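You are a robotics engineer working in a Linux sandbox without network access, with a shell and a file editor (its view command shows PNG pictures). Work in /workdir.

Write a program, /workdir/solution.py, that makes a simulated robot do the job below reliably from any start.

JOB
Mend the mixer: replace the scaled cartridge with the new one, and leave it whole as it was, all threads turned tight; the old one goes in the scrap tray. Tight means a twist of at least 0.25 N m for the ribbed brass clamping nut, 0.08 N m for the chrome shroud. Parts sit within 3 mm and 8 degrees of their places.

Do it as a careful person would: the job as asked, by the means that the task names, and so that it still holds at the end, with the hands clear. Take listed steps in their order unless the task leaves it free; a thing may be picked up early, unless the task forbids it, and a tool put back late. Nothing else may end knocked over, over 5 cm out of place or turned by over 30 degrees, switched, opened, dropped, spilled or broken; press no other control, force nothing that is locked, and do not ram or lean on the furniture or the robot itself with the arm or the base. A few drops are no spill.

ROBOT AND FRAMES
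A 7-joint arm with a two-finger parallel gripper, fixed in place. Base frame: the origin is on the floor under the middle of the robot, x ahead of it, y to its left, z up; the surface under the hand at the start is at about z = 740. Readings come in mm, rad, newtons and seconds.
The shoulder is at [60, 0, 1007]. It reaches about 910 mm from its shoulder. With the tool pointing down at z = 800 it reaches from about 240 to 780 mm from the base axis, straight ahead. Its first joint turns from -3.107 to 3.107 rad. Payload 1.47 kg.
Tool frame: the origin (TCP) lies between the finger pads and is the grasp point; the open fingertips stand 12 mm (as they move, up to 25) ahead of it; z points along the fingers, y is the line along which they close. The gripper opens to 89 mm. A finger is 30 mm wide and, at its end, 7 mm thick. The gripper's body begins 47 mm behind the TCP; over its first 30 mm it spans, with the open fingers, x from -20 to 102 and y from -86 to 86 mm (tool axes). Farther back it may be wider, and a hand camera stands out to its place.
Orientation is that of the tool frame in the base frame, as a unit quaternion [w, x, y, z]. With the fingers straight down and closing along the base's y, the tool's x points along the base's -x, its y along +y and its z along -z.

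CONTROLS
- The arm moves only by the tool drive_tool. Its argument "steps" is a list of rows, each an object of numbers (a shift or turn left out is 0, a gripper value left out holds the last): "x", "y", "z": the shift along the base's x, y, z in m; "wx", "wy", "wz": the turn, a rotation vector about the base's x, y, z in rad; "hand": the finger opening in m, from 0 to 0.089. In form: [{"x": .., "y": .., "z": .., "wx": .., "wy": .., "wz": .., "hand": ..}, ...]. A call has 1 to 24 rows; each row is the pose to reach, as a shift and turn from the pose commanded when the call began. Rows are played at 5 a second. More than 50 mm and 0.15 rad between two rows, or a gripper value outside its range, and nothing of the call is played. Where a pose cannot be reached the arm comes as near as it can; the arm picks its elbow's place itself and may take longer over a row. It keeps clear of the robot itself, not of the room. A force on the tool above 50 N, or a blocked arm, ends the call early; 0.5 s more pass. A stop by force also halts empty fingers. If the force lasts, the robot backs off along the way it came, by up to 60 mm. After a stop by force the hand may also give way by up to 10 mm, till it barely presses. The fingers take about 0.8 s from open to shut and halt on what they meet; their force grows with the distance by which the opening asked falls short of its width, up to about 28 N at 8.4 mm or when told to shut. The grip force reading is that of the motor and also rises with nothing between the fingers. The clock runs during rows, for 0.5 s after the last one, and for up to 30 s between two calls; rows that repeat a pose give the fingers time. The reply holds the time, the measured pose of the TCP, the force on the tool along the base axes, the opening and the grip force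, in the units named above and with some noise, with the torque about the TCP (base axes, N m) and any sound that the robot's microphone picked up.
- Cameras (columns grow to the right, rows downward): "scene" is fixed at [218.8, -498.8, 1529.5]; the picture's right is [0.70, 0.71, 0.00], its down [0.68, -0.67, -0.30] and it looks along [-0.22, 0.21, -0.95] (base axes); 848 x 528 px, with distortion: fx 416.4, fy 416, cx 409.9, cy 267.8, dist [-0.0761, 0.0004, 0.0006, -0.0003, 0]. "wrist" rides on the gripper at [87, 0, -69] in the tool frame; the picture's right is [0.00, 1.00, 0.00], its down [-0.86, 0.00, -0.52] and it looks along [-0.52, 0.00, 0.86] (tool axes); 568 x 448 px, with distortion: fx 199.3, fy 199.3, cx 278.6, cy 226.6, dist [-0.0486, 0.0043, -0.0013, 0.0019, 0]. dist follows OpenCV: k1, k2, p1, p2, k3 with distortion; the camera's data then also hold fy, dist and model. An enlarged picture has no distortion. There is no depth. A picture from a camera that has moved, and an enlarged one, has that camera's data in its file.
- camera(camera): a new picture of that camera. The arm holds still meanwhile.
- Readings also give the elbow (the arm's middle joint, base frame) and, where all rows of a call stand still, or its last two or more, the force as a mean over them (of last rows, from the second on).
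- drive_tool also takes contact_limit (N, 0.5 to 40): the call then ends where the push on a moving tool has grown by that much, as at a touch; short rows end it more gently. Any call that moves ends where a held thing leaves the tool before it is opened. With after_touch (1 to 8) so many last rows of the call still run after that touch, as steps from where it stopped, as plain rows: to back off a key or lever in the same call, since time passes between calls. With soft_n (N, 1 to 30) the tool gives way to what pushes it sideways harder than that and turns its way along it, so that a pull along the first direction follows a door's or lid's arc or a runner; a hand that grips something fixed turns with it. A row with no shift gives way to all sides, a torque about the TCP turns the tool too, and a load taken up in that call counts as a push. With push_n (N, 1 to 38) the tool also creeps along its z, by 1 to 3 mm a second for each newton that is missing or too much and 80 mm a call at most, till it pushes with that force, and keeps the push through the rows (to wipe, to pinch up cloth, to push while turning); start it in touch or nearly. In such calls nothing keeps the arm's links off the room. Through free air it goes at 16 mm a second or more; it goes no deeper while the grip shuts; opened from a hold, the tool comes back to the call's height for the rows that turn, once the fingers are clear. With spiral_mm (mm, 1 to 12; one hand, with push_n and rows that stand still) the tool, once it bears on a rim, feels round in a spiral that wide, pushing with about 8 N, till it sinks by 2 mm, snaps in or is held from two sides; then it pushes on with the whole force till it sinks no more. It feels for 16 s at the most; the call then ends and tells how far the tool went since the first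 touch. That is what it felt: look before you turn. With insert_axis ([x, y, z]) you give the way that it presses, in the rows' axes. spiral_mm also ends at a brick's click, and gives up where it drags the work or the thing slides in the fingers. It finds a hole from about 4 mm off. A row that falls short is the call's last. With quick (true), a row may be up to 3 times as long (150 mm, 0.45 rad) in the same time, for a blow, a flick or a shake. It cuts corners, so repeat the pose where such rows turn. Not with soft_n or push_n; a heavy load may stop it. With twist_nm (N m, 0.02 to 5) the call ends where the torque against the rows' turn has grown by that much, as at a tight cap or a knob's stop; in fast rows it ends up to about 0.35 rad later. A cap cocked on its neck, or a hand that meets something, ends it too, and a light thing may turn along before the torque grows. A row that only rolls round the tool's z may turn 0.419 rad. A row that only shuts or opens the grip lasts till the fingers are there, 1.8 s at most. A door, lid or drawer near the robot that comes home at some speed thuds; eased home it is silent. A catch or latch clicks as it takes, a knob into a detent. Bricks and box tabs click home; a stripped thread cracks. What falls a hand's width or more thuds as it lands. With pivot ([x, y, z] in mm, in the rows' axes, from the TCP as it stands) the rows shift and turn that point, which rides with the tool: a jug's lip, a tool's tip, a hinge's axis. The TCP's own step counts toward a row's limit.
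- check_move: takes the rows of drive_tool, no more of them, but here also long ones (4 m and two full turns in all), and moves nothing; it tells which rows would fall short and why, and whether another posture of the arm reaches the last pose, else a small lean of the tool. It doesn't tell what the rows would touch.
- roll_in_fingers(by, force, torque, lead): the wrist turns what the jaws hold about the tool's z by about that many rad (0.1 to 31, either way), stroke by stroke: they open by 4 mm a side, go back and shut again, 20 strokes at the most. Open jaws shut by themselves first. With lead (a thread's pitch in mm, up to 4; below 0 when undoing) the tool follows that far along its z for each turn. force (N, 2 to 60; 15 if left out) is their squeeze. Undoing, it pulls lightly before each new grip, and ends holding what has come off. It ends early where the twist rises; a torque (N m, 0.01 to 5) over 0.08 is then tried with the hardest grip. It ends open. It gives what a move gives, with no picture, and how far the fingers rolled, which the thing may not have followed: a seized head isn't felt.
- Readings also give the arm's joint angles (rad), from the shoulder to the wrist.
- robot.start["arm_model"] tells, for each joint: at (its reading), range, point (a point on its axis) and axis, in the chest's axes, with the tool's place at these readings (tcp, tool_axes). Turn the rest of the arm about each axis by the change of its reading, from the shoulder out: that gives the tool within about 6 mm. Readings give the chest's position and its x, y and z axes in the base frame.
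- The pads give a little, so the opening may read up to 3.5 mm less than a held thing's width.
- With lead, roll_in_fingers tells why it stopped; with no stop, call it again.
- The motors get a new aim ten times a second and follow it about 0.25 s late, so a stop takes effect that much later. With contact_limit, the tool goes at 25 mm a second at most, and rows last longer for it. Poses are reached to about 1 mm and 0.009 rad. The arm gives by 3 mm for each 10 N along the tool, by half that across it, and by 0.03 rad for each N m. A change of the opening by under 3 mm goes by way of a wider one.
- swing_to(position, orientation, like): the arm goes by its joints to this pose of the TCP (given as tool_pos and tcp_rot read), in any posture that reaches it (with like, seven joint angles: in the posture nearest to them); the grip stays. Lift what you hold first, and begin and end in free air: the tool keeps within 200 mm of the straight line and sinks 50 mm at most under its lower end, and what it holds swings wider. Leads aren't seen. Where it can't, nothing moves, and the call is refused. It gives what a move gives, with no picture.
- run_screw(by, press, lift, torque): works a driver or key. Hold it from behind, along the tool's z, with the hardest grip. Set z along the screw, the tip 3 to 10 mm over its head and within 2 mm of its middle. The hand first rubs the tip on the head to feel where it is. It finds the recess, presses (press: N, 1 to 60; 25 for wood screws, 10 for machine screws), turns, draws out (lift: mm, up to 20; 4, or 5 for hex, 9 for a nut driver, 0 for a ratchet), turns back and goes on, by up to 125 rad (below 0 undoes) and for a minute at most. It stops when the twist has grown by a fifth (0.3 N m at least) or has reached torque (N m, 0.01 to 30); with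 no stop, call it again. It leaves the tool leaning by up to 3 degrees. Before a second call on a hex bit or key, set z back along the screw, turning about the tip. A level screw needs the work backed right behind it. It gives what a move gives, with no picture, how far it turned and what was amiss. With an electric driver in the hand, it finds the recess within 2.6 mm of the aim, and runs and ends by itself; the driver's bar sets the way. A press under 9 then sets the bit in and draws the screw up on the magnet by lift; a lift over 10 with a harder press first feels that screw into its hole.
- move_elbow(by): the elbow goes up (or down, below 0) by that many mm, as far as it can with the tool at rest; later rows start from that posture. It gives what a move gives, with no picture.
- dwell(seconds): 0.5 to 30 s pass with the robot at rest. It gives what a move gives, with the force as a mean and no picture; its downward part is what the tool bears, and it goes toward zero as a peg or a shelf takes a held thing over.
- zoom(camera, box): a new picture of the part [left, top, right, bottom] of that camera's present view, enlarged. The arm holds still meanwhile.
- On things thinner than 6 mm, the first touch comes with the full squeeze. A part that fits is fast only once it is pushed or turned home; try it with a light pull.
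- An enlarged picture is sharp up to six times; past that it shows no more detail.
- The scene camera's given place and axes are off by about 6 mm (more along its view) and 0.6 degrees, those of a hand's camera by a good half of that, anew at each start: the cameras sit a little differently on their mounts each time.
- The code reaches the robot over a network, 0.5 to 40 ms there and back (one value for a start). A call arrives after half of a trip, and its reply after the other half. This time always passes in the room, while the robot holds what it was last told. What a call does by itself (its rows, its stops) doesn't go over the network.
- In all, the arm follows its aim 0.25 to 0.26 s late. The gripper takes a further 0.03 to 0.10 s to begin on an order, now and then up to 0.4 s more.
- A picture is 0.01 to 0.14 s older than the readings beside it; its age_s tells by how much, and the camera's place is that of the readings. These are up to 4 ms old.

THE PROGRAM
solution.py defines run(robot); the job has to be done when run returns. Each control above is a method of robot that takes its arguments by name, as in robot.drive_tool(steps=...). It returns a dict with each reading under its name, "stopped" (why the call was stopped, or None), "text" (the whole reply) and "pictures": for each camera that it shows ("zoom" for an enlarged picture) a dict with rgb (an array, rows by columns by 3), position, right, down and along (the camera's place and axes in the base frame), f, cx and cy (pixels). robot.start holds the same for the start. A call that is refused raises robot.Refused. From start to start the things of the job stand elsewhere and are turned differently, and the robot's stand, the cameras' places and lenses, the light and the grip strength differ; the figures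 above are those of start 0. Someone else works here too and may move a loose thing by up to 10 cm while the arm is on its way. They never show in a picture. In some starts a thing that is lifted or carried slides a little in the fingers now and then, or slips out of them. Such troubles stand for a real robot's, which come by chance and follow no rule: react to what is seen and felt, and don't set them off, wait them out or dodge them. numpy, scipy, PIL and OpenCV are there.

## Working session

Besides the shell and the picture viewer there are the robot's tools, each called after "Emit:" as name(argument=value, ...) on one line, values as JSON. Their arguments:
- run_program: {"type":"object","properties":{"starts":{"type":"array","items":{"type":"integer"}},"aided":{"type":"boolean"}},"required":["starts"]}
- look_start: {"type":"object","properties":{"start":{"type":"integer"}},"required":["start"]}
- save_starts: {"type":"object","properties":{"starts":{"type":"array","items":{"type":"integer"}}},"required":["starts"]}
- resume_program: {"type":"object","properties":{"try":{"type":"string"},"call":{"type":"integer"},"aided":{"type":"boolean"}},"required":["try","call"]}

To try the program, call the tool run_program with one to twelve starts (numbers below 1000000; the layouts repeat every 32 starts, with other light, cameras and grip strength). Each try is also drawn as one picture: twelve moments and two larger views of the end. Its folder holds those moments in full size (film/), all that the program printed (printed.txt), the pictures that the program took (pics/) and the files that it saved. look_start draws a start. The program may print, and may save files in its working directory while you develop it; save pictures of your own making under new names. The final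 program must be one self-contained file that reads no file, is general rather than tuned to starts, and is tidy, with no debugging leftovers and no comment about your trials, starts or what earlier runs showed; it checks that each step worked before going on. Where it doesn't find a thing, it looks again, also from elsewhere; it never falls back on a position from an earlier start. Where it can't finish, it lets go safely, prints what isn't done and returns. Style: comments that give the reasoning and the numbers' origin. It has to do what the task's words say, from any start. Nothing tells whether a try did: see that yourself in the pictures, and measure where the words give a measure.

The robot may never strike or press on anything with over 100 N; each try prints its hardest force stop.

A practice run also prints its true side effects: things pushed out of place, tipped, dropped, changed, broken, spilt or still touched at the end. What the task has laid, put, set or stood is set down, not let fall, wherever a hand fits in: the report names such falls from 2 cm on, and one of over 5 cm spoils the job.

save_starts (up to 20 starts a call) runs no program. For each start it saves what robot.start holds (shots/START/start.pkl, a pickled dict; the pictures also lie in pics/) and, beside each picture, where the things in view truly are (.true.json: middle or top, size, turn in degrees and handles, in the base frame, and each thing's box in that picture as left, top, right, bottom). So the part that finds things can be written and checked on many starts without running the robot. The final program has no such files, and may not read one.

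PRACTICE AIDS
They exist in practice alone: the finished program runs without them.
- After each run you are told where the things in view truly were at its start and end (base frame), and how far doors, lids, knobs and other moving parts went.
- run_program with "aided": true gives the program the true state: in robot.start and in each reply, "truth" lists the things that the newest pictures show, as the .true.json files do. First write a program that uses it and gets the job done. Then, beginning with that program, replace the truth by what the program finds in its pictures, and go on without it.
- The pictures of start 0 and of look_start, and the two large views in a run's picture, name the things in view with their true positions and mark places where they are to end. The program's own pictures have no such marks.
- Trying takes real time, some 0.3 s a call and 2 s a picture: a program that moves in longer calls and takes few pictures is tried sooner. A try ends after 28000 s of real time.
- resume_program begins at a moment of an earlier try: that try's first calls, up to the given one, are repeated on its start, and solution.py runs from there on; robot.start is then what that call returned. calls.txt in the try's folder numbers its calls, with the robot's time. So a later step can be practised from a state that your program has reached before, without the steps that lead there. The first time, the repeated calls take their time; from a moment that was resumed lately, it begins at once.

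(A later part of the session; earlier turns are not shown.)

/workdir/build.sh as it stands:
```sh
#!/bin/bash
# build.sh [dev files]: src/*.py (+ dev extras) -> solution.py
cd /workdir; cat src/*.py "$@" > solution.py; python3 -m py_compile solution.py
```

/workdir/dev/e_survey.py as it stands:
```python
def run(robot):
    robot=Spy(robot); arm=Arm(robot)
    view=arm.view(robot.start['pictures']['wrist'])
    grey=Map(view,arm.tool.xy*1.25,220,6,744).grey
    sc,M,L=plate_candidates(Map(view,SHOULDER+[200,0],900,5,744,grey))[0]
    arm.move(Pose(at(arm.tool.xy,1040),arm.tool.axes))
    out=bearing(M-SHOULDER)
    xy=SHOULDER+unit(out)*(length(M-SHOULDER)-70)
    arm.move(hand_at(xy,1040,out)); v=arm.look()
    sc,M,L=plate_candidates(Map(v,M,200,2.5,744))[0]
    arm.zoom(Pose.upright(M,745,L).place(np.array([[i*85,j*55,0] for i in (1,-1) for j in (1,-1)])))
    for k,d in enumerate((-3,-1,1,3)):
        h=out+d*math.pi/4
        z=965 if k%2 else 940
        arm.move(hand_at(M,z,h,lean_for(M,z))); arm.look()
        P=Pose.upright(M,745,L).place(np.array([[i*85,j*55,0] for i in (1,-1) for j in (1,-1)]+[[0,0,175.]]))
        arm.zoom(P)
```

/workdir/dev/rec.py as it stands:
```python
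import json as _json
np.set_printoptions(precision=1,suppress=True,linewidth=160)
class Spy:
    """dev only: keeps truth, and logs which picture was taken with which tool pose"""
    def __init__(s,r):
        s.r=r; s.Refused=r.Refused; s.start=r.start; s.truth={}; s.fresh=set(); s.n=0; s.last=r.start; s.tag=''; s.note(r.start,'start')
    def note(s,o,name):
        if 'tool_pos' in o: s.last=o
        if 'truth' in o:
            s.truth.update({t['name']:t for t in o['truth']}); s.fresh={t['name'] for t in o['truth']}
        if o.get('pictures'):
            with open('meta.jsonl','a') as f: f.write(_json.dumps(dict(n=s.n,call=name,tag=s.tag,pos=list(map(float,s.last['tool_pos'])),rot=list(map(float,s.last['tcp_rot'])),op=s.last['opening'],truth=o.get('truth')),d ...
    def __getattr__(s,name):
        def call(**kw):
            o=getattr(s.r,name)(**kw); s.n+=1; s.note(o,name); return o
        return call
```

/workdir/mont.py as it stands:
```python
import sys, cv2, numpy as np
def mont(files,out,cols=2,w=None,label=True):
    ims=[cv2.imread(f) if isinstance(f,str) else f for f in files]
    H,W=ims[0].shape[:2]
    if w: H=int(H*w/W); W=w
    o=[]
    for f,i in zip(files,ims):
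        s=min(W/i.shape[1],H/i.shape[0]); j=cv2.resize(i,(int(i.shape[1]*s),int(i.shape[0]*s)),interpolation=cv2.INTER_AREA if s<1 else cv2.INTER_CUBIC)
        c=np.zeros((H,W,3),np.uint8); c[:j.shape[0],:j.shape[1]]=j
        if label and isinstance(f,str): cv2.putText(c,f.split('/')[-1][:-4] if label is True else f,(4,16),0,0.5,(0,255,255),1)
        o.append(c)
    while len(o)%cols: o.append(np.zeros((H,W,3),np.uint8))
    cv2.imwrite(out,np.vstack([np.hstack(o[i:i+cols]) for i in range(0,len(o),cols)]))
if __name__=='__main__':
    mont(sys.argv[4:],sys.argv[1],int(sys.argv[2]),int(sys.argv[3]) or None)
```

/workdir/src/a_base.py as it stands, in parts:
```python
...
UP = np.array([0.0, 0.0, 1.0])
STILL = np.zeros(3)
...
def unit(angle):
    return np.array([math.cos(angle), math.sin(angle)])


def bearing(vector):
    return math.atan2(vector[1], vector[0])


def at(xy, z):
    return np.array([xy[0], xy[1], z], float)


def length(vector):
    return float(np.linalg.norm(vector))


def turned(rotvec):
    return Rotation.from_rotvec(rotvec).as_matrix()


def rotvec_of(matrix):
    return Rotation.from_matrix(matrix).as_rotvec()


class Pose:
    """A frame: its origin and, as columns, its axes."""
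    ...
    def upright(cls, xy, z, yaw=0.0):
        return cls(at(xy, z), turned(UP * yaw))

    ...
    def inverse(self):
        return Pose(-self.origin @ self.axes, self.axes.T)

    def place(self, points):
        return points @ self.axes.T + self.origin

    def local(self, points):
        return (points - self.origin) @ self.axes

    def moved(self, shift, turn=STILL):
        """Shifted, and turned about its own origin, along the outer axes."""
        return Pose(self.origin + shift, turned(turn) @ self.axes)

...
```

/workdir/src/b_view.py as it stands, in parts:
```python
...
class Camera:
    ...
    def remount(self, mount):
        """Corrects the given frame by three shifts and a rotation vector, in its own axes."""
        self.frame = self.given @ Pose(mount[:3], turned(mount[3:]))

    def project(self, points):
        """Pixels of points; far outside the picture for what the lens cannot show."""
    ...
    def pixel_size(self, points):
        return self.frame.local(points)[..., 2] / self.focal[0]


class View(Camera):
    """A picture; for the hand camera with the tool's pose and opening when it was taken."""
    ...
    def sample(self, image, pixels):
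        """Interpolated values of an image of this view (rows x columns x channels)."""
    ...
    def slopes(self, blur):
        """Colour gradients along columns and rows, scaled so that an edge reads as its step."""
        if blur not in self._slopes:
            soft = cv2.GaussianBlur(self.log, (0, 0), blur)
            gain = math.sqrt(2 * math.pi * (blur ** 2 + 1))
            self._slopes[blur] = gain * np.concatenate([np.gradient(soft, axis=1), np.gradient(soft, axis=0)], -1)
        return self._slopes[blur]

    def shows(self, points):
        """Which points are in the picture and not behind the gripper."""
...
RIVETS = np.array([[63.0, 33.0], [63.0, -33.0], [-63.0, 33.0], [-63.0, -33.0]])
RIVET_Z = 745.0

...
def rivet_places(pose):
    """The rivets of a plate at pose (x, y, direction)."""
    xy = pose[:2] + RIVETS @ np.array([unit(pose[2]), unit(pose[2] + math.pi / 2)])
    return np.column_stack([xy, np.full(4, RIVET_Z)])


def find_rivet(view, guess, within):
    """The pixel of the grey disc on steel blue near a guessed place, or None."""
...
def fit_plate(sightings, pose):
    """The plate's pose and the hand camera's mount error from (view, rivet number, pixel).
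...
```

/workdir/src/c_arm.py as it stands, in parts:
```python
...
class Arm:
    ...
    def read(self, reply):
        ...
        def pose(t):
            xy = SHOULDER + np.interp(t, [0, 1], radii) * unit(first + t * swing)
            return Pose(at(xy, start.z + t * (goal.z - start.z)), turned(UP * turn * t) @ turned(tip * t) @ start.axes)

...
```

```bash
cd /workdir && cat > dv.py <<'E'
import json, glob, cv2, numpy as np, math, os, sys
np.set_printoptions(precision=2,suppress=True,linewidth=170)
for _f in sorted(glob.glob('/workdir/src/*.py')): exec(compile(open(_f).read(),_f,'exec'))
from mont import mont
def load(f):
    p=json.load(open(f[:-4]+'.json')); p={k:(np.array(v,float) if isinstance(v,list) else v) for k,v in p.items()}
    p['rgb']=cv2.imread(f)[...,::-1].copy(); p['file']=f; return p
def pics(run,kind='*'): return [load(f) for f in sorted(glob.glob(f'runs/{run}/pics/*_{kind}.png'))]
def views(run,mount=np.zeros(6),sel=None):
    """wrist/zoom views of a run made with Spy; .meta has truth"""
    meta=[json.loads(l) for l in open(f'runs/{run}/meta.jsonl')]
    fs=[f for f in sorted(glob.glob(f'runs/{run}/pics/*.png')) if not f.endswith('000_scene.png')]
    assert len(fs)==len(meta),(len(fs),len(meta))
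    out=[];truth={}
    for i,(f,m) in enumerate(zip(fs,meta)):
        truth={**truth,**{t['name']:t for t in m['truth'] or []}}
        if sel and not sel(i,f,m): continue
        w,x,y,z=m['rot']; tool=Pose(m['pos'],Rotation.from_quat([x,y,z,w]).as_matrix())
        v=View(load(f),mount,None if 'scene' in f else tool,m['op']); v.meta=m; v.file=f; v.truth=truth; v.zoomed='zoom' in f; out.append(v)
    return out
def bgr(v): return cv2.imread(v.file)
SURVEYS=sorted(os.path.basename(d) for d in glob.glob('runs/01[45]_*'))
def true_mixer(v):
    t=v.truth['chrome shroud']; return np.array([*t['centre'][:2],math.radians(t['yaw']+180)])
E
cat > t2.py <<'E'
from dv import *
import pickle
D=[]
for run in SURVEYS:
    V=[v for v in views(run) if v.zoomed]; P=true_mixer(V[0]); S=[]
    for v in V:
        for k,r in enumerate(rivet_places(P)):
            px=find_rivet(v,r,12)
            if px is not None: S.append((v,k,px))
    p,m,e=fit_plate(S,P)
    S=[s for s,x in zip(S,e) if x<1.5]
    print(run,len(e),len(S),turned(-UP*P[2])[:2,:2]@(p[:2]-P[:2]),round(math.degrees(p[2]-P[2]),2),m[:3],m[3:]*57.3,np.round(np.median(e),2))
    for s in S: s[0].log=None
    D.append((P,S,p,m))
sg=np.array([[1,1],[1,-1],[-1,1],[-1,-1]])
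def res(x):
    out=[]
    for i,(P,S,_,_) in enumerate(D):
        q=x[3+9*i:12+9*i]; R=Pose.upright(q[:2],0,q[2]).place(np.column_stack([sg*x[:2],[x[2]]*4]))
        for v,k,px in S:
            v.remount(q[3:]); out+=list((v.project(R[k])-px)*v.pixel_size(R[k])/0.1)
        out+=list(q[3:6]/3)+list(q[6:]/0.006)
    return np.array(out)
from scipy.sparse import lil_matrix
x0=np.concatenate([[63,33,745]]+[np.concatenate([d[2],d[3]]) for d in D]); J=lil_matrix((len(res(x0)),len(x0))); J[:,:3]=1; r=0
for i,d in enumerate(D): n=2*len(d[1])+6; J[r:r+n,3+9*i:12+9*i]=1; r+=n
f=optimize.least_squares(res,x0,jac_sparsity=J,loss='soft_l1',f_scale=2,x_scale='jac',tr_options=dict(atol=1e-12,btol=1e-12,maxiter=2000))
print(f.x[:3],np.median(abs(f.fun))*0.1)
for i,(P,S,_,_) in enumerate(D):
    q=f.x[3+9*i:12+9*i]; print(turned(-UP*P[2])[:2,:2]@(q[:2]-P[:2]),round(math.degrees(q[2]-P[2]),2),q[3:6],q[6:]*57.3)
E
time python3 t2.py
```

```text
014_start0 12 12 [-0.9  -0.97] 0.27 [-3.42  2.16  4.24] [ 0.2   0.04 -0.06] 0.12
014_start1 11 11 [ 1.12 -0.89] 0.23 [-2.84 -2.97  4.29] [ 0.11  0.04 -0.5 ] 0.12
014_start10 11 11 [ 0.79 -0.93] -0.33 [ 1.94 -0.96  0.26] [ 1.06 -0.9   0.14] 0.16
014_start11 11 11 [1.   0.77] 0.23 [-0.21 -3.    2.99] [ 0.03 -0.16 -0.13] 0.03
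014_start2 11 11 [-0.23  1.66] -0.24 [1.16 0.44 6.04] [ 0.14 -0.48 -0.08] 0.07
014_start3 12 12 [1.54 0.42] -0.08 [ 4.4  -2.57  2.05] [-0.03 -0.27 -0.  ] 0.14
014_start4 13 13 [-0.53  0.92] -0.18 [-1.3  -1.2  -3.02] [ 0.04 -0.1   0.44] 0.16
014_start5 13 13 [-0.54 -0.88] -0.03 [-2.39  3.29 -0.33] [ 0.19 -0.11  0.  ] 0.08
014_start6 10 10 [-0.92  0.05] -0.3 [4.6  1.99 2.16] [-0.27 -0.05  0.15] 0.2
014_start7 10 10 [ 0.4  -0.01] -0.14 [-0.72 -0.45  2.1 ] [ 0.34 -0.11  0.07] 0.06
014_start8 11 11 [-1.04 -0.58] -0.4 [ 5.03 -1.93  2.99] [-0.33 -0.36  0.56] 0.14
014_start9 12 12 [1.1  0.47] 0.12 [2.69 1.3  4.7 ] [ 0.43  0.02 -0.26] 0.09
015_start13 12 12 [ 0.1  -1.39] 0.27 [-1.65 -1.16  1.8 ] [-0.3   0.08 -0.39] 0.12
015_start15 13 13 [-0.36 -1.21] -0.14 [ 1.29 -2.12  1.59] [ 0.02 -0.21  0.04] 0.13
015_start18 13 13 [-0.96  0.88] -0.15 [2.4  0.22 0.66] [ 0.44 -0.37  0.28] 0.09
015_start19 11 11 [ 2.07 -0.4 ] -0.21 [-1.11  1.24 -0.43] [ 0.15 -0.13  0.23] 0.09
015_start20 12 12 [0.46 0.82] 0.18 [ 1.49 -3.37 -3.27] [ 0.11 -0.05 -0.12] 0.05
015_start22 12 12 [0.19 0.93] -0.12 [ 0.93 -0.62 -2.23] [ 0.41 -0.07  0.52] 0.12
015_start23 10 10 [ 0.05 -0.9 ] -0.22 [2.21 1.1  4.21] [ 0.06  0.09 -0.04] 0.08
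015_start24 13 13 [-0.83  0.08] 0.17 [ 0.71  3.12 -1.2 ] [ 0.46 -0.24 -0.61] 0.1
015_start25 12 12 [ 1.78 -0.03] -0.33 [-0.52  0.69  0.56] [ 0.15 -0.27 -0.02] 0.17
015_start26 13 13 [1.27 0.36] -0.43 [-1.74  0.93  0.33] [ 0.37 -0.4   0.5 ] 0.11
015_start28 13 13 [ 1.34 -0.01] -0.3 [0.53 4.19 0.92] [ 0.12 -0.19  0.09] 0.06
015_start31 11 11 [-0.22  0.45] 0.14 [-2.18 -3.37  0.11] [-0.09  0.35 -0.21] 0.16
[ 63.    33.02 746.55] 0.05569124866638452
[-0.91 -0.96] 0.25 [-3.35  2.94  2.89] [ 0.2   0.02 -0.05]
[ 1.11 -0.9 ] 0.22 [-2.75 -2.16  2.95] [ 0.12  0.02 -0.49]
[ 0.78 -0.93] -0.33 [ 1.96 -0.17 -1.08] [ 1.06 -0.9   0.14]
[1.   0.77] 0.22 [-0.16 -2.21  1.63] [ 0.02 -0.17 -0.12]
[-0.23  1.65] -0.25 [1.19 1.23 4.68] [ 0.14 -0.49 -0.07]
[1.52 0.42] -0.09 [ 4.44 -1.81  0.7 ] [-0.04 -0.28  0.  ]
[-0.54  0.92] -0.2 [-1.22 -0.43 -4.37] [ 0.04 -0.12  0.45]
[-0.55 -0.86] -0.04 [-2.28  3.99 -1.71] [ 0.17 -0.13  0.01]
[-0.93  0.05] -0.29 [4.6  2.77 0.79] [-0.28 -0.05  0.15]
[ 0.4  -0.01] -0.15 [-0.67  0.35  0.75] [ 0.34 -0.12  0.07]
[-1.04 -0.58] -0.41 [ 5.12 -1.13  1.64] [-0.33 -0.38  0.57]
[1.1  0.47] 0.12 [2.67 2.07 3.34] [ 0.42  0.02 -0.26]
[ 0.11 -1.4 ] 0.26 [-1.52 -0.38  0.45] [-0.31  0.05 -0.39]
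[-0.37 -1.21] -0.14 [ 1.37 -1.34  0.23] [ 0.01 -0.23  0.04]
[-0.96  0.88] -0.15 [ 2.39  1.01 -0.68] [ 0.44 -0.37  0.28]
[ 2.06 -0.4 ] -0.22 [-1.05  2.03 -1.8 ] [ 0.14 -0.15  0.24]
[0.46 0.82] 0.17 [ 1.55 -2.58 -4.61] [ 0.1  -0.06 -0.11]
[0.18 0.93] -0.14 [ 1.    0.16 -3.59] [ 0.4  -0.09  0.53]
[ 0.06 -0.9 ] -0.22 [2.24 1.88 2.86] [ 0.06  0.08 -0.04]
[-0.83  0.08] 0.17 [ 0.74  3.92 -2.54] [ 0.46 -0.24 -0.62]
[ 1.78 -0.03] -0.34 [-0.38  1.47 -0.8 ] [ 0.14 -0.3  -0.01]
[1.27 0.36] -0.44 [-1.68  1.71 -1.03] [ 0.37 -0.41  0.5 ]
[1.31 0.04] -0.31 [ 0.64  4.82 -0.45] [ 0.08 -0.21  0.09]
[-0.22  0.45] 0.13 [-2.12 -2.59 -1.23] [-0.09  0.34 -0.21]
real	0m39.620s
user	0m37.337s
sys	0m0.583s
```

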